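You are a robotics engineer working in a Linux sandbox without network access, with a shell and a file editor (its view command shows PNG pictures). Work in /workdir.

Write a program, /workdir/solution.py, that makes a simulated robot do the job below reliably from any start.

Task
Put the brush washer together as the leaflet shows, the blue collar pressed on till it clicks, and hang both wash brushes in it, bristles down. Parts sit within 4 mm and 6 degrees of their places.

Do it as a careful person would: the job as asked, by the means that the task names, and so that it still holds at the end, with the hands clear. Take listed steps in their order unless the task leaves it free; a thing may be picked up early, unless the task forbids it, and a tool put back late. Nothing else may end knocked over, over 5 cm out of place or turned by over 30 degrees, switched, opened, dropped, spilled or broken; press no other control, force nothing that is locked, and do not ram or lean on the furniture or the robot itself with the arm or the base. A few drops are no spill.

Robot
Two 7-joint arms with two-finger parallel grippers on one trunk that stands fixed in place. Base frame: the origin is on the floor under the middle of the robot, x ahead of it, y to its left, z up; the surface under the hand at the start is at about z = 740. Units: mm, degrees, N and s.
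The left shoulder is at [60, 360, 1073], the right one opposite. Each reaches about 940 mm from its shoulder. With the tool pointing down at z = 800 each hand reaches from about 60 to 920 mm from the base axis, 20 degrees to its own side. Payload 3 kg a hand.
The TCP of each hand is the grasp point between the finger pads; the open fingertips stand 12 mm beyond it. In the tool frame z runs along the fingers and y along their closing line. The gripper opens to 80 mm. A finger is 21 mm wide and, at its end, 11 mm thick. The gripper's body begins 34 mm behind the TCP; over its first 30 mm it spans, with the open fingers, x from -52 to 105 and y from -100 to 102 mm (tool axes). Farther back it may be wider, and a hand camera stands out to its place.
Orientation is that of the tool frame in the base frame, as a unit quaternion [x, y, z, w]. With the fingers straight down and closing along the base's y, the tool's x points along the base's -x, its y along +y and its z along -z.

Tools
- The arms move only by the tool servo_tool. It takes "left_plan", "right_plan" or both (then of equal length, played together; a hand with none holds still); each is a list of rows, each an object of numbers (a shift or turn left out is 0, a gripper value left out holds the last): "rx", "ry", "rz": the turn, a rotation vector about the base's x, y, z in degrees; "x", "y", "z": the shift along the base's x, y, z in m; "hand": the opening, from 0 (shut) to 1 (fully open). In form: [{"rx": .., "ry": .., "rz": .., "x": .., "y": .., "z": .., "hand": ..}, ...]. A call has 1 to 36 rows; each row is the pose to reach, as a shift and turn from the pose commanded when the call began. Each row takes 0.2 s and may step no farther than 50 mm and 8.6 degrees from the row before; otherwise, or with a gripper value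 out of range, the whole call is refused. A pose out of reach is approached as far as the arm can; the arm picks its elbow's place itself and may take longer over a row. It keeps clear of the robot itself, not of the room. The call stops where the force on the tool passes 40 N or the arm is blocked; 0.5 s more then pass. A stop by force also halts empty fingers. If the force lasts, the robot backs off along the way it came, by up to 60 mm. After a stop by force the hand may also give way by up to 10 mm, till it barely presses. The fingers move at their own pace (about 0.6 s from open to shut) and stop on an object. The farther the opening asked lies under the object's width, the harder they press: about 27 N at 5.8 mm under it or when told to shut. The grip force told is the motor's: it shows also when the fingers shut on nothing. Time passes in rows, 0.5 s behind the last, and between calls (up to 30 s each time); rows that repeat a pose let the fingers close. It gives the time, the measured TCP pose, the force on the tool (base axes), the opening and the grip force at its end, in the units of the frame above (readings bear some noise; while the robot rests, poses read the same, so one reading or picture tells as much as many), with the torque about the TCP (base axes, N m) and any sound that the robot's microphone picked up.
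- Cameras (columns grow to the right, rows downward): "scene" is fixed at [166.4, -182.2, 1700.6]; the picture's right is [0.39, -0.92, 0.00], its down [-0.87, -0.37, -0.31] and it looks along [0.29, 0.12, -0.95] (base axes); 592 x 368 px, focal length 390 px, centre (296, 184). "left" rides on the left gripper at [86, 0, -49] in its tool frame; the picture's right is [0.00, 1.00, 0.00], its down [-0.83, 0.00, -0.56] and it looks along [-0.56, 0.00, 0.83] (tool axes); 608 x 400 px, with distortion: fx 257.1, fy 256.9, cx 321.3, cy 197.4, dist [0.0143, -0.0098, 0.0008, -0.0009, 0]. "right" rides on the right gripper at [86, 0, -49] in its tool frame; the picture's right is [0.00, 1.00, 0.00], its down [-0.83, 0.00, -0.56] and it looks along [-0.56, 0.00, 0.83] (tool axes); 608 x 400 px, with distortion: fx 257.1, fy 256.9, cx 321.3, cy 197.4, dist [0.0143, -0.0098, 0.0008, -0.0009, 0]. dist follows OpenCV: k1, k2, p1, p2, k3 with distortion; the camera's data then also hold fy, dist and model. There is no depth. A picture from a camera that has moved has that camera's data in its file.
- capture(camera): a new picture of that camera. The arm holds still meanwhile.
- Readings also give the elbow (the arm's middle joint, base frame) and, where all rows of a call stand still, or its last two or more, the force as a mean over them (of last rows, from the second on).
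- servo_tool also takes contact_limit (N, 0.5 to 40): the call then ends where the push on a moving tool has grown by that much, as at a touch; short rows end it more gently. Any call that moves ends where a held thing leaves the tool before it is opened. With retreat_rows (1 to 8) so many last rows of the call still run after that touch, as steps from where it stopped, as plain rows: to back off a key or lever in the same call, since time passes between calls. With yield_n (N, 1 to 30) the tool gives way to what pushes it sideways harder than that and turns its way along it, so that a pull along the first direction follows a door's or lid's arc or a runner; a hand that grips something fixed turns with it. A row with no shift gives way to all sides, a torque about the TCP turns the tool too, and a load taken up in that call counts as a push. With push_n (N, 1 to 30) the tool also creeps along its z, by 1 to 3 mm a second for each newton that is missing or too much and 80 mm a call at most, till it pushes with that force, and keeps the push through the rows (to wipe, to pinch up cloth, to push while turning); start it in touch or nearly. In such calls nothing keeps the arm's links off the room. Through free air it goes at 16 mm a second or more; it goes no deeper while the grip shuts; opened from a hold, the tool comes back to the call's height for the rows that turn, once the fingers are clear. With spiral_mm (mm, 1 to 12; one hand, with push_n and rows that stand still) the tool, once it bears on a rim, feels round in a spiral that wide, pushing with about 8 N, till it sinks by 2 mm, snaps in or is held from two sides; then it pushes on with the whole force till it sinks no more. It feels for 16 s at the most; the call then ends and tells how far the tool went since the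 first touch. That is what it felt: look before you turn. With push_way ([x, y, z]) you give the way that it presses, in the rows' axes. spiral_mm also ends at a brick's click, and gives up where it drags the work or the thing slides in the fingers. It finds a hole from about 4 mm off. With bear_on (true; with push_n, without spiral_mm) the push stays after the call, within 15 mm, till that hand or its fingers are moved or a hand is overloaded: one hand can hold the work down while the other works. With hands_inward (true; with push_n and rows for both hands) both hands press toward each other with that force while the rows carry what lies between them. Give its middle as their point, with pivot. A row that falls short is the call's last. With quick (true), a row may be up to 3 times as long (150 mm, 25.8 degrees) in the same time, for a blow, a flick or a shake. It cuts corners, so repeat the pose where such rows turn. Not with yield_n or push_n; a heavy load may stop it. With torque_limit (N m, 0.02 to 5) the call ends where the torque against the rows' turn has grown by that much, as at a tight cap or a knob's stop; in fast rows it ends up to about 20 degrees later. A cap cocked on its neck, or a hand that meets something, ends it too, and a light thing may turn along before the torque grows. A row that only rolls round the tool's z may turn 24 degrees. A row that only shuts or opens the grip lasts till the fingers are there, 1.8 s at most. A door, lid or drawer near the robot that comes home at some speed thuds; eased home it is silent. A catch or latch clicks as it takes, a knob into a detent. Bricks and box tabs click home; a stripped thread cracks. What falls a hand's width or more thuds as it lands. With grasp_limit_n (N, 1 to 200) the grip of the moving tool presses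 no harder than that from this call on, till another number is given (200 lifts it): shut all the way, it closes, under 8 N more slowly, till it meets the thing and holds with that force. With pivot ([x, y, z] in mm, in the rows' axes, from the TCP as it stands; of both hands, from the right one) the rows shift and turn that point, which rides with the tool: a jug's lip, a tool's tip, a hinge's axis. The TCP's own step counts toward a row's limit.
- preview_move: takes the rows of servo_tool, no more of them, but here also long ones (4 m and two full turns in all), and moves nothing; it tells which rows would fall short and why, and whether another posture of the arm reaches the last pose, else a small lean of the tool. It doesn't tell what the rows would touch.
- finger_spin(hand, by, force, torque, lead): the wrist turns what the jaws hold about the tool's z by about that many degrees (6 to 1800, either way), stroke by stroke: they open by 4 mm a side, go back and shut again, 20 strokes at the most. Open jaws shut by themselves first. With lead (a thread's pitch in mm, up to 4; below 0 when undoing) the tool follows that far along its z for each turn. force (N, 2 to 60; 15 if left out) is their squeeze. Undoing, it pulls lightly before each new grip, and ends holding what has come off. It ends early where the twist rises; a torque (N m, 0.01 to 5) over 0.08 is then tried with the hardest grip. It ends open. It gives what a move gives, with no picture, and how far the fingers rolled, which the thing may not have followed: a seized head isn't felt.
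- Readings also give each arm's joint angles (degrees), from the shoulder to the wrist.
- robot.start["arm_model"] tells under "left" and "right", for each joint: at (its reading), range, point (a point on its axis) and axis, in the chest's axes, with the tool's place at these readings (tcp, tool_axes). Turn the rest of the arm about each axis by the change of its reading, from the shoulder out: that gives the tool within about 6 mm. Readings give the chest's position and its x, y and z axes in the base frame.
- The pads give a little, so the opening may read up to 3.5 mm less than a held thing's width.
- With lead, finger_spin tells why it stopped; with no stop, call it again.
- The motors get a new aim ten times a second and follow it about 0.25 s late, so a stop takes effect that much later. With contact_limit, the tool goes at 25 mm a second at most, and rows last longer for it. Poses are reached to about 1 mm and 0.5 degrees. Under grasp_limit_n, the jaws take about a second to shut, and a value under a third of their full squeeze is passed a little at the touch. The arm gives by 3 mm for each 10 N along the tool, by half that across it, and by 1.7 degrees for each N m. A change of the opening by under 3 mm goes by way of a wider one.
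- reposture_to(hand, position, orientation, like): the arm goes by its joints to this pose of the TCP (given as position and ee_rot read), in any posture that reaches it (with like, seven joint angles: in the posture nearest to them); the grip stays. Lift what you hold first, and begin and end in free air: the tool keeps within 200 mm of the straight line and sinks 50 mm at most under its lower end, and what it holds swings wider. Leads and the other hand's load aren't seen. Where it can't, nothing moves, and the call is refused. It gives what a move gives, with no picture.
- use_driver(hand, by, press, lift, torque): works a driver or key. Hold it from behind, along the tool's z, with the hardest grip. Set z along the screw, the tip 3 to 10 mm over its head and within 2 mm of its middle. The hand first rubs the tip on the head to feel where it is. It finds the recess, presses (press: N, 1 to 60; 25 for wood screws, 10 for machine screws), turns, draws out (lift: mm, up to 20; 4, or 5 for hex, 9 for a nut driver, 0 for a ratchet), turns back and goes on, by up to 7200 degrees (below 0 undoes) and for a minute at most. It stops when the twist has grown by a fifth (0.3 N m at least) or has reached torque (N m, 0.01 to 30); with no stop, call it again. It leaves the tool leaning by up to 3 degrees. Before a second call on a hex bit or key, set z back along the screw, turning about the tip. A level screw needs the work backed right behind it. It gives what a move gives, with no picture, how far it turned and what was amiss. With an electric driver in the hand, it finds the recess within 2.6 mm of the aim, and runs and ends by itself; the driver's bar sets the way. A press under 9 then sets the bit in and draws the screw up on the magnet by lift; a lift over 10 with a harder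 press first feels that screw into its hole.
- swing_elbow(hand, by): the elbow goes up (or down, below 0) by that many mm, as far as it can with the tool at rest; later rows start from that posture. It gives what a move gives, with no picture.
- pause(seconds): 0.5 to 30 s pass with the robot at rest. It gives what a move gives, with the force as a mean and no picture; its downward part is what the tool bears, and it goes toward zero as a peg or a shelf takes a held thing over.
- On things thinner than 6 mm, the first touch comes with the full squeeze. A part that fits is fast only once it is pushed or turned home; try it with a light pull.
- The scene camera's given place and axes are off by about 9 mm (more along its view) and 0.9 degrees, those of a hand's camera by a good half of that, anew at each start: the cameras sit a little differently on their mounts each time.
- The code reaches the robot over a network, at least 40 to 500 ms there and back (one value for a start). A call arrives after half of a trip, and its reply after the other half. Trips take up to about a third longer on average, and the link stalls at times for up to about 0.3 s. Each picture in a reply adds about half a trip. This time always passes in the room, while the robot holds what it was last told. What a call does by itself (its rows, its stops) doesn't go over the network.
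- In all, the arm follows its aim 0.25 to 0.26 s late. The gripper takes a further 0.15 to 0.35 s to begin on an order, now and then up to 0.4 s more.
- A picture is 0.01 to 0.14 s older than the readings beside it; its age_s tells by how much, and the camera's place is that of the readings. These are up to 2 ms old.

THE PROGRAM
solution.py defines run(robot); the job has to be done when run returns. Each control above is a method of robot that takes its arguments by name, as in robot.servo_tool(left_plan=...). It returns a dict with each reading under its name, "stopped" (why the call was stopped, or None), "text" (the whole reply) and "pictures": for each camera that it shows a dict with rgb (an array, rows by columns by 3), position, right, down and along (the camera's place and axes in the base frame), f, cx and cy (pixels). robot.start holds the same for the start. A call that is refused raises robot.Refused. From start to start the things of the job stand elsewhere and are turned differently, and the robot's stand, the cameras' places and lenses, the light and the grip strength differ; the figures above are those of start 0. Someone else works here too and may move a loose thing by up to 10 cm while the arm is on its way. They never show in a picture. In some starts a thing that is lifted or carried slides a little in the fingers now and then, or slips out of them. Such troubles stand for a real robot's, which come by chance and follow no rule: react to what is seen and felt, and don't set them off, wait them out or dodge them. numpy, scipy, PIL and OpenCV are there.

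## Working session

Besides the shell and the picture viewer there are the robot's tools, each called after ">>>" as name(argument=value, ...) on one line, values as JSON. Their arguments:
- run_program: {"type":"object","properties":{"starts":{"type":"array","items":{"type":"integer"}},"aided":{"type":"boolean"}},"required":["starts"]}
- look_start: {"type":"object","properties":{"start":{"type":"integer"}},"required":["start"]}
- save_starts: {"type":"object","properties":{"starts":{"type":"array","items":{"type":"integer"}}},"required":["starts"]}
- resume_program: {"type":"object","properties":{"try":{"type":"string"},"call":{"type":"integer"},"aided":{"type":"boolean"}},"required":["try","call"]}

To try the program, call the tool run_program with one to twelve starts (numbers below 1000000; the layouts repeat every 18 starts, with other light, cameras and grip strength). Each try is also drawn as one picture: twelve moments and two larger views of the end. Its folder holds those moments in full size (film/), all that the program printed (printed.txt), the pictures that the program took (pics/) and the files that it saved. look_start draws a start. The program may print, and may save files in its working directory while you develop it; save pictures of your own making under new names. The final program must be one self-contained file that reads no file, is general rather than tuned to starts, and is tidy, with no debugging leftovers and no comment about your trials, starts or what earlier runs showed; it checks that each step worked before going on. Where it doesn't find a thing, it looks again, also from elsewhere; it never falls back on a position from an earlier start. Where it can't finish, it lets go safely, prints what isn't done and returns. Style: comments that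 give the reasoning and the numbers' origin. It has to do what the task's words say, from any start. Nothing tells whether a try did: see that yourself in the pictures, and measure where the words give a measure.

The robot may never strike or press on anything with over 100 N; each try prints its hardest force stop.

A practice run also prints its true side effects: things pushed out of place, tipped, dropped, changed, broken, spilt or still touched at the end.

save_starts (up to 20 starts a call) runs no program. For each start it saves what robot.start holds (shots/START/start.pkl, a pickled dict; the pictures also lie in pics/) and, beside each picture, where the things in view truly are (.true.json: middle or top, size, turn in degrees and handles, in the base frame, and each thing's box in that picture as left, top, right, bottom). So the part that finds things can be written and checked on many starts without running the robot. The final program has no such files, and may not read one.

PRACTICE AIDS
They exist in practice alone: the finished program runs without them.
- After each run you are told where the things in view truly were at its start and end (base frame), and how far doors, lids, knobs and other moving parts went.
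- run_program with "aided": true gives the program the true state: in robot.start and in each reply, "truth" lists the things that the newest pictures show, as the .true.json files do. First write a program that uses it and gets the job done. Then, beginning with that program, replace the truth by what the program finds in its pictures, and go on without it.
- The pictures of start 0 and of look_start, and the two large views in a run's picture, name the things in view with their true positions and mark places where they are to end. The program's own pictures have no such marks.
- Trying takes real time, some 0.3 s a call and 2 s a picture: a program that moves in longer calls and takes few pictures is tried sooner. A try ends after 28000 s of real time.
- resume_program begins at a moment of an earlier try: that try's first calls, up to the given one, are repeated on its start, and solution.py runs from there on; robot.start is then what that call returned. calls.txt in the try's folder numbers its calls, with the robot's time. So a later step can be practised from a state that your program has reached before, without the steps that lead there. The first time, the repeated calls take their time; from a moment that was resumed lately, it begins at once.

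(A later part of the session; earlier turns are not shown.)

```bash
cd /workdir; cat src/a_geom.py src/b_parts.py
```

```text
import functools
import itertools
import math
import re
from collections import Counter, namedtuple

import cv2
import numpy as np
from scipy.linalg import block_diag
from scipy.spatial.distance import cdist
from scipy.spatial.transform import Rotation

# ------------------------------------------------------------------ geometry
# Lengths are in mm, angles in degrees. A pose is a 4 x 4 matrix.

X, Y, Z = np.eye(3)


def unit(v):
    v = np.asarray(v, float)
    return v / (np.linalg.norm(v, axis=-1, keepdims=True) + 1e-12)


def pose(R=None, p=(0, 0, 0)):
    T = np.eye(4)
    T[:3, :3] = np.eye(3) if R is None else R
    T[:3, 3] = p
    return T


def shift(*p):
    return pose(None, np.ravel(p))


def turn(axis, degrees):
    return pose(Rotation.from_rotvec(unit(axis) * degrees, degrees=True).as_matrix())


def inv(T):
    return pose(T[:3, :3].T, -T[:3, :3].T @ T[:3, 3])


def apply(T, P):
    return np.asarray(P, float) @ T[:3, :3].T + T[:3, 3]


def frame(z, x, p=(0, 0, 0)):
    """The pose with this z axis and its x axis as near to x as can be."""
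    z = unit(z)
    y = unit(np.cross(z, x))
    return pose(np.column_stack([np.cross(y, z), y, z]), p)


def rotvec(R):
    return Rotation.from_matrix(R[:3, :3]).as_rotvec(degrees=True)


def angle(a, b):
    return float(np.degrees(np.arccos(np.clip(unit(a) @ unit(b), -1, 1))))


def heading(degrees):
    return np.array([np.cos(np.radians(degrees)), np.sin(np.radians(degrees)), 0])


def bearing(v):
    return float(np.degrees(np.arctan2(v[1], v[0])))


def norm(v):
    return float(np.linalg.norm(v))


# ---------------------------------------------------------------- the solids
# A solid tells where a camera should see its edges (points, tangents and which
# of them face the eye) and where rays first meet it.

class Box:
    """A block from corner lo to corner hi, its edges rounded by `radius`."""

    def __init__(self, lo, hi, radius=0.0, step=4.0, creases=True, foot=True):
        self.lo, self.hi = np.array(lo, float), np.array(hi, float)
        self.radius, self.creases = radius, creases
        mid, half = (self.lo + self.hi) / 2, (self.hi - self.lo) / 2
        rows = []
        for a in range(3):
            t, b, c = np.eye(3)[[a, (a + 1) % 3, (a + 2) % 3]]
            for s in spaced(2 * half[a], step):
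                for n1 in (b, -b):
                    for n2 in (c, -c):
                        if foot or (n1 + n2)[2] >= 0:
                            rows.append([mid + t * half * (2 * s - 1) + (n1 + n2) * (half - radius), t, n1, n2])
        self.core, self.tangent, self.n1, self.n2 = np.array(rows).transpose(1, 0, 2)

    def edges(self, eye):
        sight = eye - self.core
        a, b = (sight * self.n1).sum(1), (sight * self.n2).sum(1)
        outline = (a > 0) != (b > 0)
        # On a rounded edge the outline lies where the surface is square to the sight line.
        out = np.where(outline[:, None], np.abs(b)[:, None] * self.n1 + np.abs(a)[:, None] * self.n2,
                       self.n1 + self.n2)
        return self.core + self.radius * unit(out), self.tangent, outline | (self.creases & (a > 0))

    def first_hit(self, eye, rays):
        with np.errstate(divide='ignore', invalid='ignore'):
            a, b = (self.lo + 0.6 * self.radius - eye) / rays, (self.hi - 0.6 * self.radius - eye) / rays
        near, far = np.minimum(a, b).max(1), np.maximum(a, b).min(1)
        return np.where((near < far) & (near > 0), near, np.inf)

    def distance(self, P):
        d = np.maximum(self.lo - P, P - self.hi)
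        return np.linalg.norm(np.maximum(d, 0), axis=1) + np.minimum(d.max(1), 0)


class Lathe:
    """A turned body round the z axis through `at`. The profile's (r, z) corners run
    counter-clockwise; those listed in `rings` show as lines even inside the outline."""

    def __init__(self, profile, rings=(), at=(0, 0, 0), step=4.0):
        self.profile, self.at = np.array(profile, float), np.array(at, float)
        d = np.roll(self.profile, -1, 0) - self.profile
        normal = unit(np.column_stack([d[:, 1], -d[:, 0]]))
        sides, circles = [], []
        for i, (r, z) in enumerate(self.profile):
            if normal[i, 0] > 1e-6:
                sides += [[r + s * d[i, 0], z + s * d[i, 1], *normal[i], sign]
                          for s in spaced(norm(d[i]), step) for sign in (1, -1)]
            if r > 0:
                circles += [[r, z, *normal[i - 1], *normal[i], 2 * np.pi * s, i in rings]
                            for s in spaced(2 * np.pi * r, min(step, r / 3))]
        self.sides, self.circles = np.reshape(sides, (-1, 5)).T, np.array(circles, float).T

    def edges(self, eye):
        eye = eye - self.at
        far, toward = np.hypot(eye[0], eye[1]) + 1e-9, np.arctan2(eye[1], eye[0])
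        r, z, nr, nz, sign = self.sides
        cosine = (r - nz * (eye[2] - z) / nr) / far
        a = toward + sign * np.arccos(np.clip(cosine, -1, 1))
        P = np.column_stack([r * np.cos(a), r * np.sin(a), z])
        T = np.column_stack([-nz * np.cos(a), -nz * np.sin(a), nr])
        r, z, nr1, nz1, nr2, nz2, a, ring = self.circles
        radial, up = far * np.cos(a - toward) - r, eye[2] - z
        front1, front2 = nr1 * radial + nz1 * up > 0, nr2 * radial + nz2 * up > 0
        return (np.vstack([P, np.column_stack([r * np.cos(a), r * np.sin(a), z])]) + self.at,
                np.vstack([T, np.column_stack([-np.sin(a), np.cos(a), 0 * a])]),
                np.r_[np.abs(cosine) < 0.97, (front1 != front2) | (front1 & (ring > 0))])

    def first_hit(self, eye, rays):
        eye = eye - self.at
        best = np.full(len(rays), np.inf)
        flat2, mixed, eye2 = (rays[:, :2] ** 2).sum(1), rays[:, :2] @ eye[:2], eye[:2] @ eye[:2]
        with np.errstate(divide='ignore', invalid='ignore'):
            for (r0, z0), (r1, z1) in zip(self.profile, np.roll(self.profile, -1, 0)):
                if abs(z1 - z0) < 1e-6:
                    t = (z0 - eye[2]) / rays[:, 2]
                    r2 = flat2 * t * t + 2 * mixed * t + eye2
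                    best = np.where((t > 0) & (t < best) & ((r2 - r0 * r0) * (r2 - r1 * r1) < 0), t, best)
                elif r0 + r1 > 0:
                    slope = (r1 - r0) / (z1 - z0)
                    k0, k1 = r0 + slope * (eye[2] - z0), slope * rays[:, 2]
                    a, b, c = flat2 - k1 * k1, mixed - k0 * k1, eye2 - k0 * k0
                    root = np.sqrt(b * b - a * c)
                    for t in ((-b - root) / a, (-b + root) / a):
                        z = eye[2] + t * rays[:, 2]
                        best = np.where((t > 0) & (t < best) & ((z - z0) * (z - z1) < 0), t, best)
        return best

    def distance(self, P):
        P = P - self.at
        Q = np.column_stack([np.hypot(P[:, 0], P[:, 1]), P[:, 2]])[:, None] - self.profile
        d = np.roll(self.profile, -1, 0) - self.profile
        along = np.clip((Q * d).sum(2) / (d * d).sum(1), 0, 1)
        gap = np.linalg.norm(Q - along[..., None] * d, axis=2).min(1)
        share = Q[..., 1] / (d[:, 1] + 1e-12)
        inside = ((share >= 0) & (share < 1) & (share * d[:, 0] > Q[..., 0])).sum(1) % 2
        return np.where(inside, -gap, gap)


class Line:
    """A closed line on a surface, such as the mouth of a hole; it hides nothing."""

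    def __init__(self, corners, normal=Z, step=4.0):
        corners = np.array(corners, float)
        rows = [[a + s * (b - a), unit(b - a)] for a, b in zip(corners, np.roll(corners, -1, 0))
                for s in spaced(norm(b - a), step)]
        (self.points, self.tangent), self.normal = np.array(rows).transpose(1, 0, 2), normal

    def edges(self, eye):
        return self.points, self.tangent, unit(eye - self.points) @ self.normal > 0.2

    def first_hit(self, eye, rays):
        return np.full(len(rays), np.inf)

    def distance(self, P):
        return np.full(len(P), np.inf)


def spaced(length, step):
    """Where to sample an edge, as fractions of it; corners are left out as they blur."""
    count = max(1, int(length / step))
    return (np.arange(count) + 1) / (count + 1)


def circle(x, y, z, r, count=20):
    r = r / np.cos(np.pi / count)       # the sides' middles then lie on the circle
    return [np.array([x, y, z]) + r * heading(a) for a in np.arange(count) * 360 / count]


def square(x, y, z, side):
    return [(x + a * side / 2, y + b * side / 2, z) for a, b in ((1, 1), (-1, 1), (-1, -1), (1, -1))]


# ----------------------------------------------------------------- the parts
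# All sizes were measured by fitting these shapes to close pictures from several sides.

ORDER = ('sieve', 'collar', 'post', 'hanger', 'yellow', 'green')       # the leaflet's steps 2 to 6
BEARER = {'sieve': 'pot', 'collar': 'pot', 'post': 'pot', 'hanger': 'post', 'yellow': 'hanger', 'green': 'hanger'}
PLAY = (0.7, 0.7, 0.5, 0.8, 0.8, 1.5)       # how far post and hanger may shift and turn in their joints

BOARD_THICK, BOARD_RIM = 10.7, np.array([(165, 240, 0), (-165, 240, 0), (-165, -240, 0), (165, -240, 0)])
PLATE_TOP, POT_FLOOR, POT_RIM = 7.5, 11.5, 76.3
COLLAR_SEAT = POT_RIM - 8
SOCKET_X, SOCKET_FLOOR, SOCKET_TOP = 61.0, 13.5, 47.5
POST_LENGTH = 131.0
BAR_THICK, CAP_TOP, CAP_DEPTH = 11.8, 25.6, 22.0
HOLE_X = {'yellow': -44.0, 'green': -78.0}      # the leaflet hangs the yellow brush next to the post
SHOULDER = 99.3                                 # from a brush's tip to the step that it hangs by
HANGER_SEAT = SOCKET_FLOOR + POST_LENGTH - CAP_DEPTH
PLACE = {'sieve': (0, 0, POT_FLOOR), 'collar': (0, 0, COLLAR_SEAT), 'post': (SOCKET_X, 0, SOCKET_FLOOR),
         'hanger': (SOCKET_X, 0, HANGER_SEAT),
         **{name: (SOCKET_X + x, 0, HANGER_SEAT + BAR_THICK - SHOULDER) for name, x in HOLE_X.items()}}
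THINNEST = 2.0                                  # fingers nearer than this hold nothing

BRUSH = [Lathe([(0, 0), (2.4, 7), (3.5, 14), (3.7, 27.3), (4.3, 59.4), (4.3, SHOULDER), (7, SHOULDER), (7, 131.5),
                (4.55, 135.5), (4.25, 160), (2.7, 186.7), (0, 188.7)], rings=(3, 4, 6), step=2.5)]

# Each part's z axis points up as it will sit in the washer.
SHAPES = {
    # Origin under the pot's middle, x toward the socket. The plate's lower edges drown in its shadow.
    'pot': [Box((-55, -55, 0), (78, 55, PLATE_TOP), 1.3, creases=False, foot=False),
            Lathe([(0, PLATE_TOP), (44, PLATE_TOP), (44, POT_RIM - 0.6), (43.4, POT_RIM), (41.4, POT_RIM),
                   (40.8, POT_RIM - 0.6), (40.8, POT_FLOOR), (0, POT_FLOOR)], rings=(5,)),
            Box((SOCKET_X - 9.3, -9.3, PLATE_TOP), (SOCKET_X + 9.3, 9.3, SOCKET_TOP), step=2.5, foot=False),
            Line(square(SOCKET_X, 0, SOCKET_TOP, 10.55), step=2)],
    # Origin between its feet, which hide under the disc.
    'sieve': [Lathe([(0, 11), (38.5, 11), (38.5, 12.6), (2.5, 12.6), (2.5, 65), (5.3, 65), (6.3, 66), (6.3, 83),
                     (4.3, 85), (0, 85)], rings=(2,), step=2.5)],
    'collar': [Lathe([(44.5, 0), (47.8, 0), (47.8, 10.6), (46.8, 11.6), (29.5, 11.6), (29.5, 25.2), (26.3, 25.2),
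                      (26.3, 8), (44.5, 8)], rings=(5, 6), step=3)],
    'post': [Box((-5, -5, 0), (5, 5, POST_LENGTH), 0.3, step=2.5)],
    # Origin in the mouth of the square hole under the cap, the arm along -x.
    'hanger': [Box((-90, -12, 0), (9.3, 12, BAR_THICK), step=3),
               Box((-9.2, -9.2, BAR_THICK), (9.2, 9.2, CAP_TOP), step=2.5, foot=False)]
    + [Line(circle(x, 0, BAR_THICK, 5.05)) for x in HOLE_X.values()],
    'yellow': BRUSH,
    'green': BRUSH,
    # Origin in the middle of its top, x across it and away from the robot. The block hides what lies behind it.
    'board': [Line(BOARD_RIM, step=10), Box((-165, -240, -BOARD_THICK), (165, 240, -2), step=1000, creases=False, foot=False)],
    # Origin under the middle of its lower edge, x away from the robot; the sheet leans back by 30 degrees.
    'leaflet': [Line([(0, -210, 5), (0, 210, 5), (150.5, 210, 265), (150.5, -210, 265)], (-0.87, 0, 0.5), step=10)],
}


def skin(solids):
    """Points all over a shape, about 8 mm apart."""
    points = np.vstack([solid.edges(900 * side)[0] for solid in solids for side in (X, Y)])
    return points[np.unique(np.round(points / 8), axis=0, return_index=True)[1]]


SKIN = {name: skin(solids) for name, solids in SHAPES.items()}
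SKIN['sieve'] = np.vstack([SKIN['sieve'], circle(0, 0, 0, 30, 12)])        # its feet
BOUNDS = {name: Box(points.min(0) - 5, points.max(0) + 5, step=1000) for name, points in SKIN.items()}
MIDDLE = {'pot': (0, 0, 38), 'sieve': (0, 0, 12), 'collar': (0, 0, 12), 'post': (0, 0, POST_LENGTH / 2),
          'hanger': (-40, 0, 6), 'yellow': (0, 0, 110), 'green': (0, 0, 110), 'board': (0, 0, 0), 'leaflet': (0, 0, 0)}
```

```bash
cd /workdir; cat src/g_plan.py
```

```text
# ------------------------------------------------- choosing grips and places

# depth: how far a part goes down from first meeting the washer; press: the force (N) that seats it, if its
# own weight doesn't; fall: how far it may be left to slide down by itself where the hand doesn't fit lower.
Handling = namedtuple('Handling', 'depth press fall')
HANDLING = {'sieve': Handling(POT_RIM - POT_FLOOR, 0, 14), 'collar': Handling(8, 28, 0),
            'post': Handling(SOCKET_TOP - SOCKET_FLOOR, 12, 0), 'hanger': Handling(CAP_DEPTH, 12, 0),
            'yellow': Handling(SHOULDER, 0, 8), 'green': Handling(SHOULDER, 0, 8)}
LEEWAY = 1.5        # the least gap that is planned for: the arm lands within about 1 mm
END_FOR_END = shift(0, 0, POST_LENGTH) @ turn(Y, 180)

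# tool: the tool's pose in the part's frame; width: the part's thickness there; flaw: how far it is from the ideal.
Grip = namedtuple('Grip', 'tool width flaw')


def opening_for(width):
    """The fingers' gap to come at a part: 8 mm to spare on either side."""
    return min(80.0, width + 16 + 5 * (width > 50))


def grips(name):
    """The ways to hold a part. The fingers close across its axis, at the height z, and `lean` off that axis;
    on a lying part they are drawn `back` to keep their tips off the bench."""
    if name == 'sieve':     # by the knob, or by the stem if it has toppled and the knob lies on the bench
        holds = [(lean, 77, 12.6) for lean in (0, 20, 45, 60)] + [(lean, z, 5) for lean in (60, 66, 75) for z in (45, 53)]
        rows = [(spin, side * lean, z, 0, width, lean / 20)
                for spin in range(0, 360, 30) for side in (1, -1) for lean, z, width in holds]
    elif name == 'collar':  # by the neck, the tips just over the flange
        rows = [(spin, lean, 25 + abs(lean) / 6, 0, 59, abs(lean) / 4) for spin in range(0, 360, 20) for lean in (0, 12, -12)]
    elif name == 'hanger':  # by the cap, so that the push goes straight down the post
        rows = [(spin, side * lean, z, back, 18.4, lean / 20 + abs(z - 25) / 2 + back / 3 + 0.3 * (spin % 180 > 0))
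                for spin in (0, 90, 180, 270) for side in (1, -1) for lean in (0, 15, 30, 45, 57, 66, 75)
                for z in (23, 25, 27, 29) for back in ((0, 4, 7) if lean > 45 else (0,))]
    else:
        # These lie flat and must end upright. Gripped at a slant, the hand points downward at both ends of the trip.
        # A brush is best held by its thick part; the lower holds only serve to shift it.
        holds = ([(z, 10, (z - 86) / 50) for z in (86, 100, 112, 120)] if name == 'post' else
                 [(121, 14, 0), (126, 14, 0.1), (111, 14, 1), (177, 6.6, 4), (82, 8.6, 2), (38, 7.8, 4)])
        rows = [(spin + roll, side * lean, z, back, width, flaw + abs(lean - 57) / 14 + abs(roll) / 5 + back / 4)
                for spin in (0, 90, 180, 270) for roll in ((0,) if name == 'post' else (0, 10, -10))
                for side in (1, -1) for lean in (50, 57, 61, 66, 75, 85, 105) for z, width, flaw in holds
                for back in (3.5, 5, 7, 9, 11, 12.5)]
    return [Grip(turn(Z, spin) @ shift(np.sign(lean) * back, 0, z) @ turn(Y, lean) @ DOWN, width, flaw)
            for spin, lean, z, back, width, flaw in rows]


def squared(hold):
    """A part's pose in the tool frame as the pads force it: its axis midway between them, its sides flat on them."""
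    T = frame(hold[:3, 2] * (1, 0, 1), Y, hold[:3, 3] * (1, 0, 1))
    return T @ turn(Z, 90 * round(bearing((inv(T) @ hold)[:3, 0]) / 90))


def seat(name, things, like):
    """Where a part belongs in the washer. Of the turns that its symmetry allows, the one nearest to `like` is taken."""
    pot = things['pot'].T
    if name in ('sieve', 'collar'):
        return frame(Z, like[:3, 0], apply(pot, (0, 0, POT_FLOOR if name == 'sieve' else COLLAR_SEAT)))
    if name == 'post':
        return pot @ shift(SOCKET_X, 0, SOCKET_FLOOR) @ turn(Z, 90 * round(bearing((inv(pot) @ like)[:3, 0]) / 90))
    if name == 'hanger':
        post = things['post'].T
        return post @ turn(Z, 90 * round(bearing((inv(post) @ pot)[:3, 0]) / 90)) @ shift(0, 0, POST_LENGTH - CAP_DEPTH)
    return frame(Z, like[:3, 0], apply(things['hanger'].T, (HOLE_X[name], 0, BAR_THICK)) - SHOULDER * Z)


def seats(name, things):
    step = {'hanger': 360, 'post': 90, 'sieve': 30, 'collar': 30}.get(name, 20)
    return np.array([seat(name, things, things['pot'].T @ turn(Z, spin)) for spin in range(0, 360, step)])


def withdrawn(tools, far):
    """The tools drawn back along their fingers."""
    return tools @ shift(0, 0, -far)


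def landings(room, name, hold, width, places, depth, fall):
    """For a part held so: the tool's way from above each place down into it and out again, and a cost for how
    tight that is (inf if the hand doesn't fit)."""
    balls = hand_balls(min(80, width + 12))
    ways, cost = np.tile(np.eye(4), (len(places), 3, 1, 1)), np.full(len(places), np.inf)
    for short in np.unique([0, fall / 2, fall]):
        tools = shift(0, 0, short) @ places @ inv(hold)
        gap = np.minimum.reduce([room.clearance(carried(balls, poses), skip=[name])
                                 for poses in (shift(0, 0, depth / 2) @ tools, tools, withdrawn(tools, 45))])
        new = np.where(gap > LEEWAY, 4 / np.maximum(gap, 1) + short / 4, np.inf)
        better = new < cost
        ways[better] = np.stack([shift(0, 0, depth + 40 - short) @ tools, tools, withdrawn(tools, 45)], 1)[better]
        cost[better] = new[better]
    return ways, cost + 5 * (1 - places[:, 2, 2])       # a part is best laid down as it will sit


def stand_offs(room, name, tool, width):
    """The distances from which the open hand can come straight at a grip."""
    far = np.array([0, 15, 32, 50, 70, 95, 125, 160])
    gap = room.clearance(carried(hand_balls(opening_for(width)), [withdrawn(tool, d) for d in far]), skip=[name])
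    return list(far[(np.minimum.accumulate(gap) > LEEWAY) & (gap > 13) & (far >= 50)])


def open_grips(room, thing, shunned=()):
    """The grips that the hand has room for on a part as it lies, best first: (cost, the part's pose, grip).
    The post may be taken by either end, hence its pose."""
    name, options = thing.name, []
    for lie in [thing.T] + [thing.T @ END_FOR_END] * (name == 'post'):
        downward = [grip for grip in grips(name) if (lie @ grip.tool)[2, 2] < -0.5]
        for width in {grip.width for grip in downward}:
            some = [grip for grip in downward if grip.width == width]
            tools = lie @ np.array([grip.tool for grip in some])
            gap = room.clearance(carried(hand_balls(opening_for(width)), tools), skip=[name])
            # Only the pads may touch the part itself.
            gap[part_clearance(carried(hand_balls(width + 5), tools), Thing(name, lie)) < 0.8] = 0
            options += [(grip.flaw + 3 / room_left + 2 * sum(max(apart(tool, T)) < 8 for _, T in shunned), lie, grip)
                        for grip, tool, room_left in zip(some, tools, gap) if room_left > LEEWAY]
    # Grips that differ only by a few mm are alike to the arm, so just the best of each kind is kept.
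    kinds, tools = [], np.empty((0, 4, 4))
    for option in sorted(options, key=lambda option: option[0]):
        tool = option[1] @ option[2].tool
        if len(kinds) < 48 and (np.abs(tools - tool)[:, :3] > (0.1, 0.1, 0.1, 8)).any((1, 2)).all():
            lifted = carried(hand_balls(option[2].width), [shift(0, 0, up) @ tool for up in range(0, 61, 12)])
            if room.clearance(lifted, skip=[name]).min() > LEEWAY and stand_offs(room, name, tool, option[2].width):
                kinds, tools = kinds + [option], np.concatenate([tools, [tool]])
    return kinds


def plan_pick(room, arms, thing, places, depth, fall, shunned=()):
    """The best arm and grip to take a part to one of the places: (cost, arm, the part's pose, grip), or None."""
    kinds, best = open_grips(room, thing, shunned), None
    landed = {}
    for arm in arms if kinds else ():
        tools = np.array([lie @ grip.tool for _, lie, grip in kinds])
        q, cost = arm.rate(np.stack([withdrawn(tools, 70), tools, shift(0, 0, 60) @ tools], 1))
        cost += np.array([kind[0] for kind in kinds]) + sum(who is arm for who, _ in shunned)
        resting = np.hstack(arm.other.body(arm.other.chain.postures([arm.other.rest], arm.other.q)[0]))[0]
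        cost[spacing(np.hstack(arm.body(q)), resting) < APART] = np.inf
        tried = 0
        for i in np.argsort(cost)[:np.isfinite(cost).sum()]:
            if best and (cost[i] >= best[0] or tried > 3):
                break
            _, lie, grip = kinds[i]
            if i not in landed:
                landed[i] = landings(room, thing.name, inv(grip.tool), grip.width, places, depth, fall)
            ways, tight = landed[i]
            fits = np.isfinite(tight)
            if fits.any():
                tried += 1
                total = cost[i] + (tight[fits] + arm.rate(ways[fits])[1]).min()
                if total < (best[0] if best else np.inf):
                    best = total, arm, lie, grip
    if best: print('   plan', thing.name, best[1].hand, 'cost %.1f' % best[0], 'grip at', best[3].tool[:3, 3], 'along', best[3].tool[:3, 2], 'x', best[3].tool[:3, 0]) # DEV
    return best


def free_spots(room, thing, tool=None):
    """Poses in which a part could be laid down on the board, where there is the most room round it."""
    name, board = thing.name, room.things['board'].T
    others = np.vstack([apply(other.T, SKIN[other.name]) for other in room.parts([name])])
    spots = apply(board, [(x, y, 0) for x in range(-90, 91, 30) for y in range(-180, 181, 30)])
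    spots = spots[np.argsort(-np.minimum(cdist(spots[:, :2], others[:, :2]).min(1), 170) + np.abs(spots[:, 1]) / 20)]
    if name in ('sieve', 'collar', 'hanger'):
        attitudes = [np.eye(4)] + [turn(X, 90), turn(X, -90)] * (name == 'hanger')
    else:       # level, with the side up that the hand is on
        up = Z if abs(thing.T[2, 2]) < 0.5 or tool is None else -tool[:3, 2]
        attitudes = [turn(Y, -90) @ turn(Z, -90 * round(bearing(up @ thing.T[:3, :3]) / 90) if name == 'post'
                                         else -bearing(up @ thing.T[:3, :3]))]
    poses = []
    for attitude in attitudes:
        middle, low = apply(attitude, MIDDLE[name]), apply(attitude, SKIN[name])[:, 2].min()
        laid = np.array([shift(spot) @ turn(Z, yaw) @ shift(-middle[0], -middle[1], -low) @ attitude
                         for spot in spots[:30] for yaw in range(0, 360, 45)])
        # Lifted off the board, it must have room to the sides as well.
        raised = carried(part_balls(name, np.eye(4)), shift(0, 0, 14) @ laid)
        poses += list(laid[room.clearance(raised, skip=[name]) > 12][:16])
    return np.array(poses)


def watch_poses(target, points, blockers, across):
    """Poses from which a camera sees the points round a target, and their costs. A good one is near, not blocked
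    by any of the balls, and looks square to `across`, the way in which the part may slide in the fingers."""
    poses, costs = [], []
    for toward in range(-180, 180, 15):
        for dip in (22, 33, 45):
            for distance in (210, 250, 300, 370):
                eye = (viewpoint(target, toward, dip, distance) @ MOUNT)[:3, 3]
                rays = unit(points - eye)
                along = np.clip((blockers[:, :3] - eye) @ rays.T, 0, np.linalg.norm(points - eye, axis=1))
                off = np.linalg.norm(eye + along[..., None] * rays - blockers[:, None, :3], axis=2) - blockers[:, 3:]
                cost = (8 * (off.min(0) < 1).mean() + 3 * (heading(toward) @ across) ** 2
                        + (distance - 210) / 70 + (dip - 22) / 25)
                for roll in (0, 40, -40):
                    poses.append(viewpoint(target, toward, dip, distance, roll))
                    costs.append(cost + abs(roll) / 80)
    return poses, np.array(costs)
```

```bash
cd /workdir; cat src/h_job.py | head -290
```

```text
# ------------------------------------------------- keeping track of the things

class Eyes:
    """Finds the things with the hand cameras and keeps their poses up to date."""

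    def __init__(self, robot):
        self.room = Room()
        self.things, self.doubted = self.room.things, self.room.doubted
        self.arms = left, right = Arm(robot, 'left', self.room), Arm(robot, 'right', self.room)
        left.other, right.other = right, left
        self.surveyed = False
        self.fitted = []        # the parts that are in their places

    def unfit(self, name):
        """Notes that a part may have left its place, and with it what it bears."""
        self.doubted.add(name)
        self.fitted.remove(name)
        for borne in [part for part in self.fitted if BEARER[part] == name]:
            self.unfit(borne)

    def others(self, name):
        return [thing for thing in self.things.values() if thing.name != name]

    def gaze(self, arm, target, toward, dip, distance):
        """A picture of a point from about this side, or from as near to that as the arm can get."""
        options = list(itertools.product((0, 20, -20, 45, -45, 80, -80), (0, 12, -12), (0, 50, 110)))
        goals = [viewpoint(target, toward + a, dip + b, distance + c) for a, b, c in options]
        costs = [abs(a) / 15 + abs(b) / 10 + c / 60 for a, b, c in options]
        if apart(arm.other.T, goals[0])[0] < 420:
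            arm.make_room()
        arm.go(goals, costs, margin=30, opening=80)
        return arm.look()

    def look_round(self, spot, sides):
        """Pictures of a spot from several sides, each a bearing, a dip and a distance, by an empty hand."""
        arm = min((arm for arm in self.arms if not arm.load), key=lambda arm: -arm.side * spot[1])
        views = []
        for side in sides:
            try:
                views.append(self.gaze(arm, spot, *side))
            except NoWay:
                continue
        return views

    def survey(self):
        """Finds board, leaflet and pot, calibrates both hand cameras on them, and then finds the parts."""
        self.things.clear()
        views, level = [], TABLE + BOARD_THICK
        for x, out, z in ((430, 200, 1080), (380, 260, 1120), (520, 170, 1130)):
            for arm in sorted(self.arms, key=lambda arm: arm.side * arm.T[1, 3]):
                arm.go([shift(x, 30 + arm.side * out, z) @ DOWN], opening=80)
                views.append(arm.look())

            def best(name, area, floor):        # uncalibrated cameras disagree, so each view is searched alone
                return max((find(name, [view], [], area, [floor], count=2) for view in views), key=lambda r: r[1])

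            board, board_score = best('board', ((330, -280), (820, 320)), level)
            if board_score > 0.5:
                middle = board.middle[:2]
                leaflet, leaflet_score = best('leaflet', (middle + (160, -220), middle + (340, 220)), TABLE)
                pot, pot_score = best('pot', (middle - (200, 280), middle + (200, 280)), level)
                if min(leaflet_score, pot_score) > 0.45:
                    break
        else:
            raise Setback('the board, the leaflet or the pot is not to be seen')
        pot, board = (lying(thing.name, shift(0, 0, level - thing.T[2, 3]) @ thing.T) for thing in (pot, board))
        self.things.update(pot=pot, board=board, leaflet=leaflet)
        # A mount's error shows only as the hand turns, so the pot is viewed from well apart and at several slants.
        close, above = [], []
        for arm in self.arms:
            for toward, dip in ((-80, 35), (0, 40), (70, 65)):
                close.append(self.gaze(arm, pot.middle, arm.side * toward, dip, 230))
            above.append(self.gaze(arm, apply(board.T, (10, 170 * arm.side, 0)), 0, 80, 340))
        views = close + views[-2:] + above
        score = calibrate(pot, board, views)
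        print('calibrated %.2f' % score, [offset(np.eye(4), a.mount.T) for a in self.arms], pot.T[:3, 3], board.T[:3, 3]) # DEV
        if score < 0.45:
            raise Setback('the pictures of the pot disagree')
        board.T = shift(0, 0, pot.T[2, 3] - board.T[2, 3]) @ board.T        # its rounded rim makes it seem lower
        self.things['leaflet'] = lying('leaflet', leaflet.T)
        refine(self.things['leaflet'], views, [pot], (8, 6, 4, 3, 2, 1.5))
        bench = board.middle[:2] - (230, 480), board.middle[:2] + (300, 480)
        for name in ('collar', 'hanger', 'yellow', 'green', 'sieve', 'post'):      # the plain ones last, by elimination
            if not self.spot(name, views, bench):
                self.doubted.add(name)
        self.surveyed = True

    def spot(self, name, views, area):
        """Seeks a loose part in the pictures, and notes it if it is there."""
        level = self.things['board'].T[2, 3]
        floors = [level, level - BOARD_THICK] + [level + 8] * (name in ('post', 'yellow', 'green'))     # on its rests
        # Many rims resemble the post, so more places are tried for it, and it must rest on something there.
        closer = {'count': 8, 'possible': self.room.bears} if name == 'post' else {}
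        thing, score = find(name, views, self.others(name), area, floors, **closer)
        print('   spot', name, '%.2f' % score, thing and (thing.middle, thing.T[:3, 2])) # DEV
        if score > 0.5:
            self.things[name] = thing
        return score > 0.5

    def move_washer(self, T):
        """Gives the pot this pose, and takes what is in it along."""
        step, self.things['pot'].T = T @ inv(self.things['pot'].T), T
        for name in self.fitted:
            self.things[name].T = step @ self.things[name].T

    def see_washer(self, views, slack=3):
        """Fits the pot anew, and tells how well it is borne out. A view from the side is vague about distance, so
        unless the pot has plainly moved, what was known of it counts too and the views are brought into line with it."""
        parts, moved, kept = self.room.parts(), self.standing_pot(slack), self.standing_pot(0.5)

        def forget_noise():
            for view in views:
                view.noise.T = view.noise.guess

        forget_noise()
        fit([moved], views, parts, cameras=0)
        moved_score = support(moved, views, parts)
        fit([kept], views, parts, (3, 2, 1.5, 1.5))
        pot, score = kept, support(kept, views, parts)
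        if moved_score > score + 0.03:
            pot, score = moved, moved_score
            forget_noise()
        if score > 0.4 or slack > 3:
            self.move_washer(pot.T)
        return score

    def standing_pot(self, slack):
        """The pot to be fitted: it may slide and turn on the board, but neither rise nor tip."""
        return Thing('pot', self.things['pot'].T, (slack, slack, 0.01, 0.001, 0.001, slack))

    def spot_washer(self, views, area):
        """Seeks the pot, with what is in it, in the pictures."""
        before = self.things['pot'].T
        loose = [thing for thing in self.others('pot') if thing.name not in self.fitted]
        found = []
        for T in [before] + Chart('pot', views, loose, area).scan('pot', LIES['pot'][0], [before[2, 3]], 8):
            self.move_washer(T)
            self.see_washer(views, 10)
            found.append((self.see_washer(views), self.things['pot'].T))
        score, T = max(found, key=lambda row: row[0])
        print('   spot washer %.2f' % score, T[:3, 3]) # DEV
        self.move_washer(T if score > 0.5 else before)
        return score > 0.5

    def view_washer(self):
        """Pictures of the washer from above and from sides where the post stands clear, with the pot fitted to them."""
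        pot = self.things['pot'].T
        sides = sorted(bearing(pot[:3, :3] @ heading(off)) for off in (60, -60, 120, -120))
        sides = [(toward, 32, 280) for toward in sides if abs(toward) < 115] + [(0, 60, 280)]
        views = self.look_round(apply(pot, (0, 0, 90)), sides)
        if not views or self.see_washer(views) < 0.4:
            self.doubted.add('pot')
            raise Setback('the pot is not where it was')
        return views

    def spot_on_washer(self, name, views):
        """Seeks a part in its place or caught above it, upright or askew, and notes it if it is there."""
        home, depth = seat(name, self.things, self.things[name].T), HANDLING[name].depth
        mouth = shift(home[:3, 3] + depth * Z)
        tips = [np.eye(4)] + [turn(heading(way), tip) for tip in (7, 16) for way in range(0, 360, 60)]
        trials = [mouth @ tip @ inv(mouth) @ shift(0, 0, up) @ home for tip in tips for up in np.arange(0, depth + 6, 8)]
        part = Thing(name, home, (8, 8, depth, 15, 15, 15))
        score = polish(part, views, self.room.parts(), trials, 0.6)
        print('   on washer', name, '%.2f' % score, offset(home, part.T)) # DEV
        if score > 0.45:
            self.things[name] = part
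        return score > 0.45

    def seek(self, name):
        """Looks for a thing that is not where it was thought to be: round there first, then all over the bench."""
        board, last = self.things['board'].T, self.things.get(name)
        if last and name != 'pot':
            if norm((last.middle - self.things['pot'].middle)[:2]) < 90 and BEARER[name] in ('pot', *self.fitted):
                self.things[name] = Thing(name, seat(name, self.things, last.T))
                views = self.view_washer()
                if self.in_place(name, views) or self.spot_on_washer(name, views):
                    self.doubted.discard(name)
                    return
            del self.things[name]
        spots = [np.r_[last.middle[:2], TABLE + 20]] if last else []
        spots += [apply(board, (x, y, 0)) for x, y in ((0, 0), (-60, 230), (-60, -230), (150, 230), (150, -230))]
        for spot in spots:
            views = self.look_round(spot, ((-50, 55, 330), (50, 55, 330), (0, 80, 330)))
            area = spot[:2] - 260, spot[:2] + 260
            if views and (self.spot_washer(views, area) if name == 'pot' else self.spot(name, views, area)):
                self.doubted.discard(name)
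                return
        raise Setback(f'the {name} is not to be found')

    def still_there(self, thing, view):
        """Fits a part in a new close view, and tells whether it lies where it did."""
        before = thing.T
        thing.expect((2, 2, 0.7, 1.5, 1.5, 2), shift(thing.middle))
        fit([thing], [view], self.others(thing.name), cameras=0)
        score = support(thing, [view], self.others(thing.name))     # seen end on, paint looks pale, so only edges count
        moved = np.linalg.norm(apply(thing.T, SKIN[thing.name]) - apply(before, SKIN[thing.name]), axis=1).max()
        print('   there', thing.name, '%.2f moved %.1f' % (score, moved), offset(before, thing.T)) # DEV
        return score > 0.4 and moved < 5

    def see_held(self, arm):
        """Measures, with both cameras, how the part lies in the fingers and where its place is."""
        name, views = arm.load, [arm.look(), arm.other.look()]
        # The pads fix a part sideways; between them it may slide and swivel.
        part = self.things[name] = Thing(name, arm.T @ squared(arm.hold), (4, 0.5, 4, 0.5, 8, 0.5), arm.T)
        everything = self.room.parts()
        slides = [(0, 0, 0, 0, swivel, 0) for swivel in (6, 13, 21, 30)]
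        slides += [(x, 0, z, 0, 0, 0) for far in (5, 10, 16) for x, z in ((far, 0), (0, far), (far, far), (far, -far))]
        score = polish(part, views, everything, jostled(part, arm.T, slides), 0.6)
        pot_score = self.see_washer(views)
        if pot_score < 0.4:
            self.doubted.add('pot')
            raise Setback('the pot is not where it was')
        if score < 0.4:
            raise Setback(f'the {name} is not to be made out in the fingers')
        pot, bearer = self.standing_pot(0.5), Thing(BEARER[name], self.things[BEARER[name]].T, PLAY)
        fit([part, pot] + [bearer] * (bearer.name != 'pot'), views, everything, (3, 2, 1.5, 1.5))
        self.move_washer(pot.T)
        if bearer.name != 'pot':
            if support(bearer, views, everything) < 0.35:
                self.unfit(bearer.name)
                raise Setback(f'the {bearer.name} is not in its place')
            self.things[bearer.name] = bearer
        print('   held', name, 'score %.2f pot %.2f' % (score, pot_score), 'slid', offset(arm.T, part.T @ inv(arm.hold)), 'off', offset(seat(name, self.things, part.T), part.T), np.array([support(t, [v], everything) for t in (part, bearer) for v in views])) # DEV
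        arm.hold = inv(arm.T) @ part.T

    def seated(self, name):
        """Whether a part, as last seen, sits in its place. The task allows 4 mm and 6 degrees."""
        T = inv(self.things['pot'].T) @ self.things[name].T
        print('   seated', name, apply(T, MIDDLE[name]) - MIDDLE[name] - PLACE[name], 'tilt %.1f' % angle(T[:3, 2], Z)) # DEV
        return norm(apply(T, MIDDLE[name]) - MIDDLE[name] - PLACE[name]) < 3.8 and angle(T[:3, 2], Z) < 5.5

    def in_place(self, name, views):
        """Whether the pictures show a part in its place. Its joint leaves it little play, save upward."""
        start = seat(name, self.things, self.things[name].T)
        side, tip = {'sieve': (1.5, 1), 'post': (0.2, 0.4)}.get(name, (0.5, 1.2))
        part = Thing(name, start, (side, side, 2, tip, tip, tip), start @ shift(0, 0, HANDLING[name].depth))
        score = refine(part, views, self.room.parts(), (4, 3, 2, 1.5, 1.5))
        print('   in place', name, '%.2f' % score) # DEV
        if score > 0.42:
            self.things[name] = part
        return score > 0.42 and self.seated(name)


# -------------------------------------------------------------------- the job

class Job(Eyes):
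    TRIES = 8       # setbacks on one step before it is given up

    def __init__(self, robot):
        super().__init__(robot)
        self.failed_grips = []
        self.setbacks = Counter()
        self.checked = False

    # -- picking

    def pick(self, name):
        """Takes a part so that it can go into the washer. If it lies too awkwardly, it is first laid down elsewhere."""
        for detours in range(3):
            thing, (depth, _, fall) = self.things[name], HANDLING[name]
            plan = plan_pick(self.room, self.arms, thing, seats(name, self.things), depth, fall, self.failed_grips)
            if plan is None or (plan[0] > 11 and not detours):      # the usual plans cost 2 to 8
                detour = plan_pick(self.room, self.arms, thing, free_spots(self.room, thing), 10, 6, self.failed_grips)
                if detour:
                    self.lay_down(self.take(thing, *detour[1:]))
                    self.seek(name)
                    continue
            if plan is None:
                break
            return self.take(thing, *plan[1:])
        self.doubted.add(name)
        raise Setback(f'no grip on the {name} leads to its place')

    def take(self, thing, arm, lie, grip):
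        name, thing.T = thing.name, lie
        tool = lie @ grip.tool
        # Till the part is in the hand, any setback means that it is sought anew and this grip is thought less of.
        self.doubted.add(name)
        self.failed_grips.append((arm, tool))
        arm.make_room()
        far = np.array(stand_offs(self.room, name, tool, grip.width))
        arm.go([[withdrawn(tool, d), tool, shift(0, 0, 60) @ tool] for d in far], far / 25, 10, opening_for(grip.width))
        # It is looked at from close by, and again between the fingers, as someone may have moved it meanwhile.
        for _ in range(2):
            if not self.still_there(thing, arm.look()):
                raise Setback(f'the {name} is not where it was')
            tool = thing.T @ grip.tool
            # A fingertip that grazes the bench in the last 3 mm is near enough.
```

```bash
cd /workdir; cat src/h_job.py | tail -n +291
```

```text
            if max(apart(arm.T, tool)) > 1.5 and arm.line(tool, contact_limit=6) and max(apart(arm.T, tool)) > 3:
                raise Setback(f'the hand touched something on its way to the {name}')
        arm.grip(0)
        print('   gap', arm.gap, 'miss', offset(tool, arm.T), arm.force) # DEV
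        if not -4.5 < arm.gap - grip.width < 3:     # the pads give by up to 3.5 mm
            raise Setback(f'the fingers did not close on the {name} as they should')
        self.doubted.discard(name)
        self.failed_grips.pop()
        arm.load, arm.hold, arm.width = name, squared(inv(arm.T) @ thing.T), grip.width
        gripped, tools = arm.T, [shift(0, 0, up) @ arm.T for up in range(60, 200, 20)]
        free = self.room.clearance(carried(part_balls(name, arm.hold), tools), skip=[name]) > 12
        if arm.line(tools[free.argmax()], contact_limit=10):
            arm.line(gripped, contact_limit=5)
            self.failed_grips.append((arm, tool))
            self.let_go(arm)
            raise Setback(f'the {name} is caught on something')
        return arm

    def let_go(self, arm):
        """Opens the fingers a little and draws them back. Where the part then lies remains to be seen."""
        self.doubted.add(arm.load)
        self.things[arm.load].T, arm.load = arm.T @ arm.hold, None
        arm.grip(min(80, arm.width + 12))
        arm.line(withdrawn(arm.T, 50), contact_limit=10)

    def lay_down(self, arm):
        """Puts the held part on a free spot of the board."""
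        thing = self.things[arm.load]
        thing.T = arm.T @ arm.hold
        ways, tight = landings(self.room, arm.load, arm.hold, arm.width, free_spots(self.room, thing, arm.T), 10, 6)
        arm.make_room()
        lowest = ways[arm.go(ways, tight, margin=8), 1]
        arm.line(shift(0, 0, -1) @ lowest, contact_limit=4)
        self.let_go(arm)

    # -- placing

    def post_watcher(self, arm, place):
        """Sends the other hand to look from the side at where the part goes in."""
        name = arm.load
        mouth = place[:3, 3] + HANDLING[name].depth * Z
        points = mouth + np.array([(0, 0, 0), (0, 0, 10), (0, 0, -15), (0, 0, 25), (0, 0, 50)])
        links = arm.chain.balls(arm.q)[0]
        blockers = np.vstack([carried(hand_balls(arm.gap), [arm.T, shift(0, 0, -30) @ arm.T]).reshape(-1, 4), links])
        if name == 'post':      # the pot may stand in front of its socket
            blockers = np.vstack([blockers, [(*apply(self.things['pot'].T, (0, 0, z)), 46) for z in (30, 50)]])
        poses, costs = watch_poses(mouth, points, blockers, np.cross(arm.T[:3, 1], Z))
        # The working hand will go lower yet, and then back; the watcher must stay clear of all that.
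        seated = place @ inv(arm.hold)
        swept = carried(hand_balls(80), [arm.T, between(arm.T, seated, 0.5), seated, withdrawn(seated, 55)]).reshape(-1, 4)
        swept = np.vstack([swept[::2], links])
        order = np.argsort(costs)
        poses, costs = np.array(poses)[order], costs[order]
        costs[spacing(carried(hand_balls(80)[::2], poses), swept) < APART + 10 * min(self.setbacks[name], 4)] = np.inf
        try:
            i = arm.other.go(poses, costs, opening=80)
            print('   watcher cost %.1f' % costs[i], (poses[i] @ MOUNT)[:3, 3] - mouth, 'jaw', arm.T[:3, 1], arm.other.q) # DEV
            return True # DEV
        except NoWay:       # the working hand's own camera has to do
            arm.other.park()

    def aim(self, arm, height):
        """The tool's pose for the part to be so high over its place."""
        return shift(0, 0, height) @ seat(arm.load, self.things, arm.T @ arm.hold) @ inv(arm.hold)

    def height(self, arm):
        return apply(arm.T @ arm.hold, (0, 0, 0))[2] - seat(arm.load, self.things, arm.T @ arm.hold)[2, 3]

    def tell(self, arm, what): # DEV
        print('  ', what, 'h %.1f' % self.height(arm), 'off', offset(self.aim(arm, self.height(arm)) @ arm.hold, arm.T @ arm.hold), 'F', arm.force, 'tq', arm.torque, 'gap', arm.gap, _extra(arm)) # DEV

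    def bring(self, arm):
        """Carries the part over its place and measures it there. Tells how far short of its place the hand must stop."""
        name, (depth, _, fall) = arm.load, HANDLING[arm.load]
        for _ in range(3):
            places, planned = seats(name, self.things), arm.hold
            ways, tight = landings(self.room, name, arm.hold, arm.width, places, depth, fall)
            arm.make_room()
            i = arm.go(ways, tight, margin=6)
            self.post_watcher(arm, places[i])
            self.see_held(arm)
            # If it has slid in the fingers, the hand may no longer fit where it was planned to go.
            way, tight = landings(self.room, name, arm.hold, arm.width,
                                  np.array([seat(name, self.things, arm.T @ arm.hold)]), depth, fall)
            if np.isfinite(tight[0]) and apart(planned, arm.hold)[1] < 10:
                return way[0, 1, 2, 3] - self.aim(arm, 0)[2, 3]
        raise NoWay(f'the {name} does not keep its place in the fingers')

    def align(self, arm):
        """Brings the part to just above where it goes in, correcting by sight."""
        depth = HANDLING[arm.load].depth
        arm.line(self.aim(arm, depth + 7), contact_limit=6)
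        for _ in range(3):
            self.see_held(arm)
            goal = self.aim(arm, depth + 3)
            far = norm((goal @ arm.hold - arm.T @ arm.hold)[:2, 3])
            arm.line(goal, contact_limit=6)
            if far < 0.8:       # the arm does not land more exactly than that
                break
        self.tell(arm, 'hover') # DEV

    def insert(self, arm, short):
        """Lowers the part into its place and presses it home, till the cameras show it there."""
        name, (depth, press, _) = arm.load, HANDLING[arm.load]
        for attempt in range(4):
            self.align(arm)
            arm.line(self.aim(arm, short or -3), contact_limit=5)
            self.tell(arm, 'lowered') # DEV
            if self.height(arm) > depth - 3:        # it stands on the rim of its hole
                if not attempt:
                    continue
                arm.play([arm.T] * 3, push_n=10, push_way=[0, 0, -1], spiral_mm=2.5 + attempt)
                self.tell(arm, 'spiral') # DEV
                arm.play([shift(0, 0, up) @ arm.T for up in (3, 5, 5)])     # takes back the push
                arm.play(paced([arm.T, shift(0, 0, short - 3 - self.height(arm)) @ arm.T], 10), contact_limit=5)
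                self.tell(arm, 'after spiral') # DEV
            unlatched = name == 'collar' and not self.room.latched
            if press and self.height(arm) < depth - 3 and (self.height(arm) > 1 or unlatched):
                arm.press(press, max(0, self.height(arm)))
                self.tell(arm, 'pressed') # DEV
            if press:       # pressing may have pushed it up between the pads
                self.see_held(arm)
            if norm((self.aim(arm, 0) @ arm.hold - arm.T @ arm.hold)[:2, 3]) < 4:       # else it went down beside the hole
                if name == 'collar':        # pressed right down it has latched, even if the click was missed
                    self.room.latched |= self.height(arm) < 1
                if self.room.latched if name == 'collar' else self.height(arm) < short + 3.5:
                    return
            arm.line(shift(0, 0, depth + 5 - self.height(arm)) @ arm.T, contact_limit=10)
        raise Setback(f'the {name} does not go in')

    def install(self, name):
        """Fits one part, from wherever it is."""
        if name in self.doubted:
            self.seek(name)
            if self.seated(name):       # it was there already, or has fallen into its place
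                self.fitted.append(name)
                return
        for arm in self.arms:
            if arm.load not in (None, name):
                self.lay_down(arm)
        arm = next((arm for arm in self.arms if arm.load), None) or self.pick(name)
        try:
            short = self.bring(arm)
        except NoWay:       # not with this grip
            self.lay_down(arm)
            raise
        _checkpoint(self) # DEV
        self.insert(arm, short if short > 1 else 0)
        self.let_go(arm)
        views = [arm.look(), arm.other.look()]
        self.see_washer(views)
        if not self.in_place(name, views):
            raise Setback(f'the {name} is not seen in its place')
        self.doubted.discard(name)
        self.fitted.append(name)
        self.failed_grips.clear()

    def click(self):
        """Presses on a collar that lies in its place but is out of its catch, with shut fingertips on its rim."""
        if not self.in_place('collar', self.view_washer()):
            self.unfit('collar')
            raise Setback('the collar is not in its place')
        pot = self.things['pot'].T
        arm = sorted(self.arms, key=lambda arm: -arm.side * pot[1, 3])[self.setbacks['click'] % 2]
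        arm.make_room()
        arm.grip(0)
        spots = np.array(list(itertools.product(range(0, 360, 30), (0, 15, 30), (0, 90, 180, 270))))
        # The fingertips start 8 mm over the flange, and the hand may lean outward to clear the hanger.
        tools = np.array([pot @ turn(Z, side) @ shift(44, 0, COLLAR_SEAT + 20) @ turn(Y, lean) @ turn(Z, spin)
                          @ withdrawn(DOWN, 12) for side, lean, spin in spots])
        ways = np.stack([withdrawn(tools, 40), tools, shift(0, 0, -8) @ tools], 1)
        free = self.room.clearance(carried(hand_balls(0), ways.reshape(-1, 4, 4)), skip=['collar']).reshape(-1, 3).min(1)
        cost = np.where(free > 4, spots[:, 1] / 15, np.inf)
        for _ in range(2):
            i = arm.go(ways, cost, margin=8)
            arm.line(tools[i], contact_limit=5)
            arm.press(HANDLING['collar'].press / 2, 8)
            arm.line(ways[i, 0], contact_limit=10)
            if self.room.latched:
                return
            cost += 5 * np.cos(np.radians(spots[:, 0] - spots[i, 0]))
        self.room.latched = True        # pressed down on both sides it has latched, even if the click was missed

    def last_look(self):
        """Checks the whole washer once more."""
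        for arm in self.arms:
            arm.make_room()
        views = self.view_washer()
        amiss = [name for name in ORDER[1:] if not self.in_place(name, views)]      # the collar shuts the sieve in
        for name in amiss[::-1]:
            self.unfit(name)
        if amiss:
            raise Setback(f'not seen in place: {", ".join(amiss)}')
        self.checked = True

    # -- going on after a setback

    def back_off(self):
        """Takes the hands out from among the things, the way they came in."""
        for arm in self.arms:
            if arm.load:
                near = norm((self.aim(arm, 0) - arm.T)[:2, 3]) < 30
                rise = HANDLING[arm.load].depth + 35 - self.height(arm) if near else 25 - arm.clearance(arm.q)[0]
                if rise > 5:
                    arm.line(shift(0, 0, rise) @ arm.T, contact_limit=15)
                continue
            if THINNEST < arm.gap < 70 and arm.squeeze > 5:
                arm.grip(min(80, arm.gap + 14))
            if self.room.clearance(carried(arm.tool_balls(), [arm.T]))[0] < 25:
                arm.line(withdrawn(arm.T, 55), contact_limit=15)

    def undone(self):
        """The steps that are left, in their order."""
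        return (['survey'] * (not self.surveyed) + ['click'] * ('collar' in self.fitted and not self.room.latched)
                + [name for name in ORDER if name not in self.fitted] + ['last look'] * (not self.checked))

    def do(self):
        """Takes the next step till none is left, or till one has failed too often."""
        stumbled = False
        while (steps := self.undone()) and self.setbacks[steps[0]] < self.TRIES:
            step = steps[0]
            try:
                if stumbled:
                    self.back_off()
                _checkpoint(self) # DEV
                if step == 'survey':
                    self.survey()
                    continue
                if 'pot' in self.doubted:
                    self.seek('pot')
                {'click': self.click, 'last look': self.last_look}.get(step, functools.partial(self.install, step))()
                stumbled = False
            except Setback as setback:
                print(f'{step}: {setback}')
                _setback(self) # DEV
                self.setbacks[step] += 1
                stumbled = True

    def leave(self):
        """Puts down what is still held and takes both hands clear, as far as that can be done."""
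        for action in (self.back_off, *(functools.partial(self.clear_hand, arm) for arm in 2 * self.arms)):
            try:
                action()
            except Setback as setback:
                print(setback)

    def clear_hand(self, arm):
        if arm.load:
            try:
                self.lay_down(arm)
            except NoWay:       # then it goes straight down, till it rests on whatever is there
                arm.line(shift(0, 0, TABLE - part_balls(arm.load, arm.T @ arm.hold)[:, 2].min()) @ arm.T, contact_limit=4)
                self.let_go(arm)
        arm.park()


def run(robot):
    job = Job(robot)
    _restore(job) # DEV
    try:
        job.do()
    finally:
        job.leave()
    undone = job.undone()
    print(f'Not done: {", ".join(undone)}.' if undone else 'The brush washer is put together, with both brushes in it.')
```

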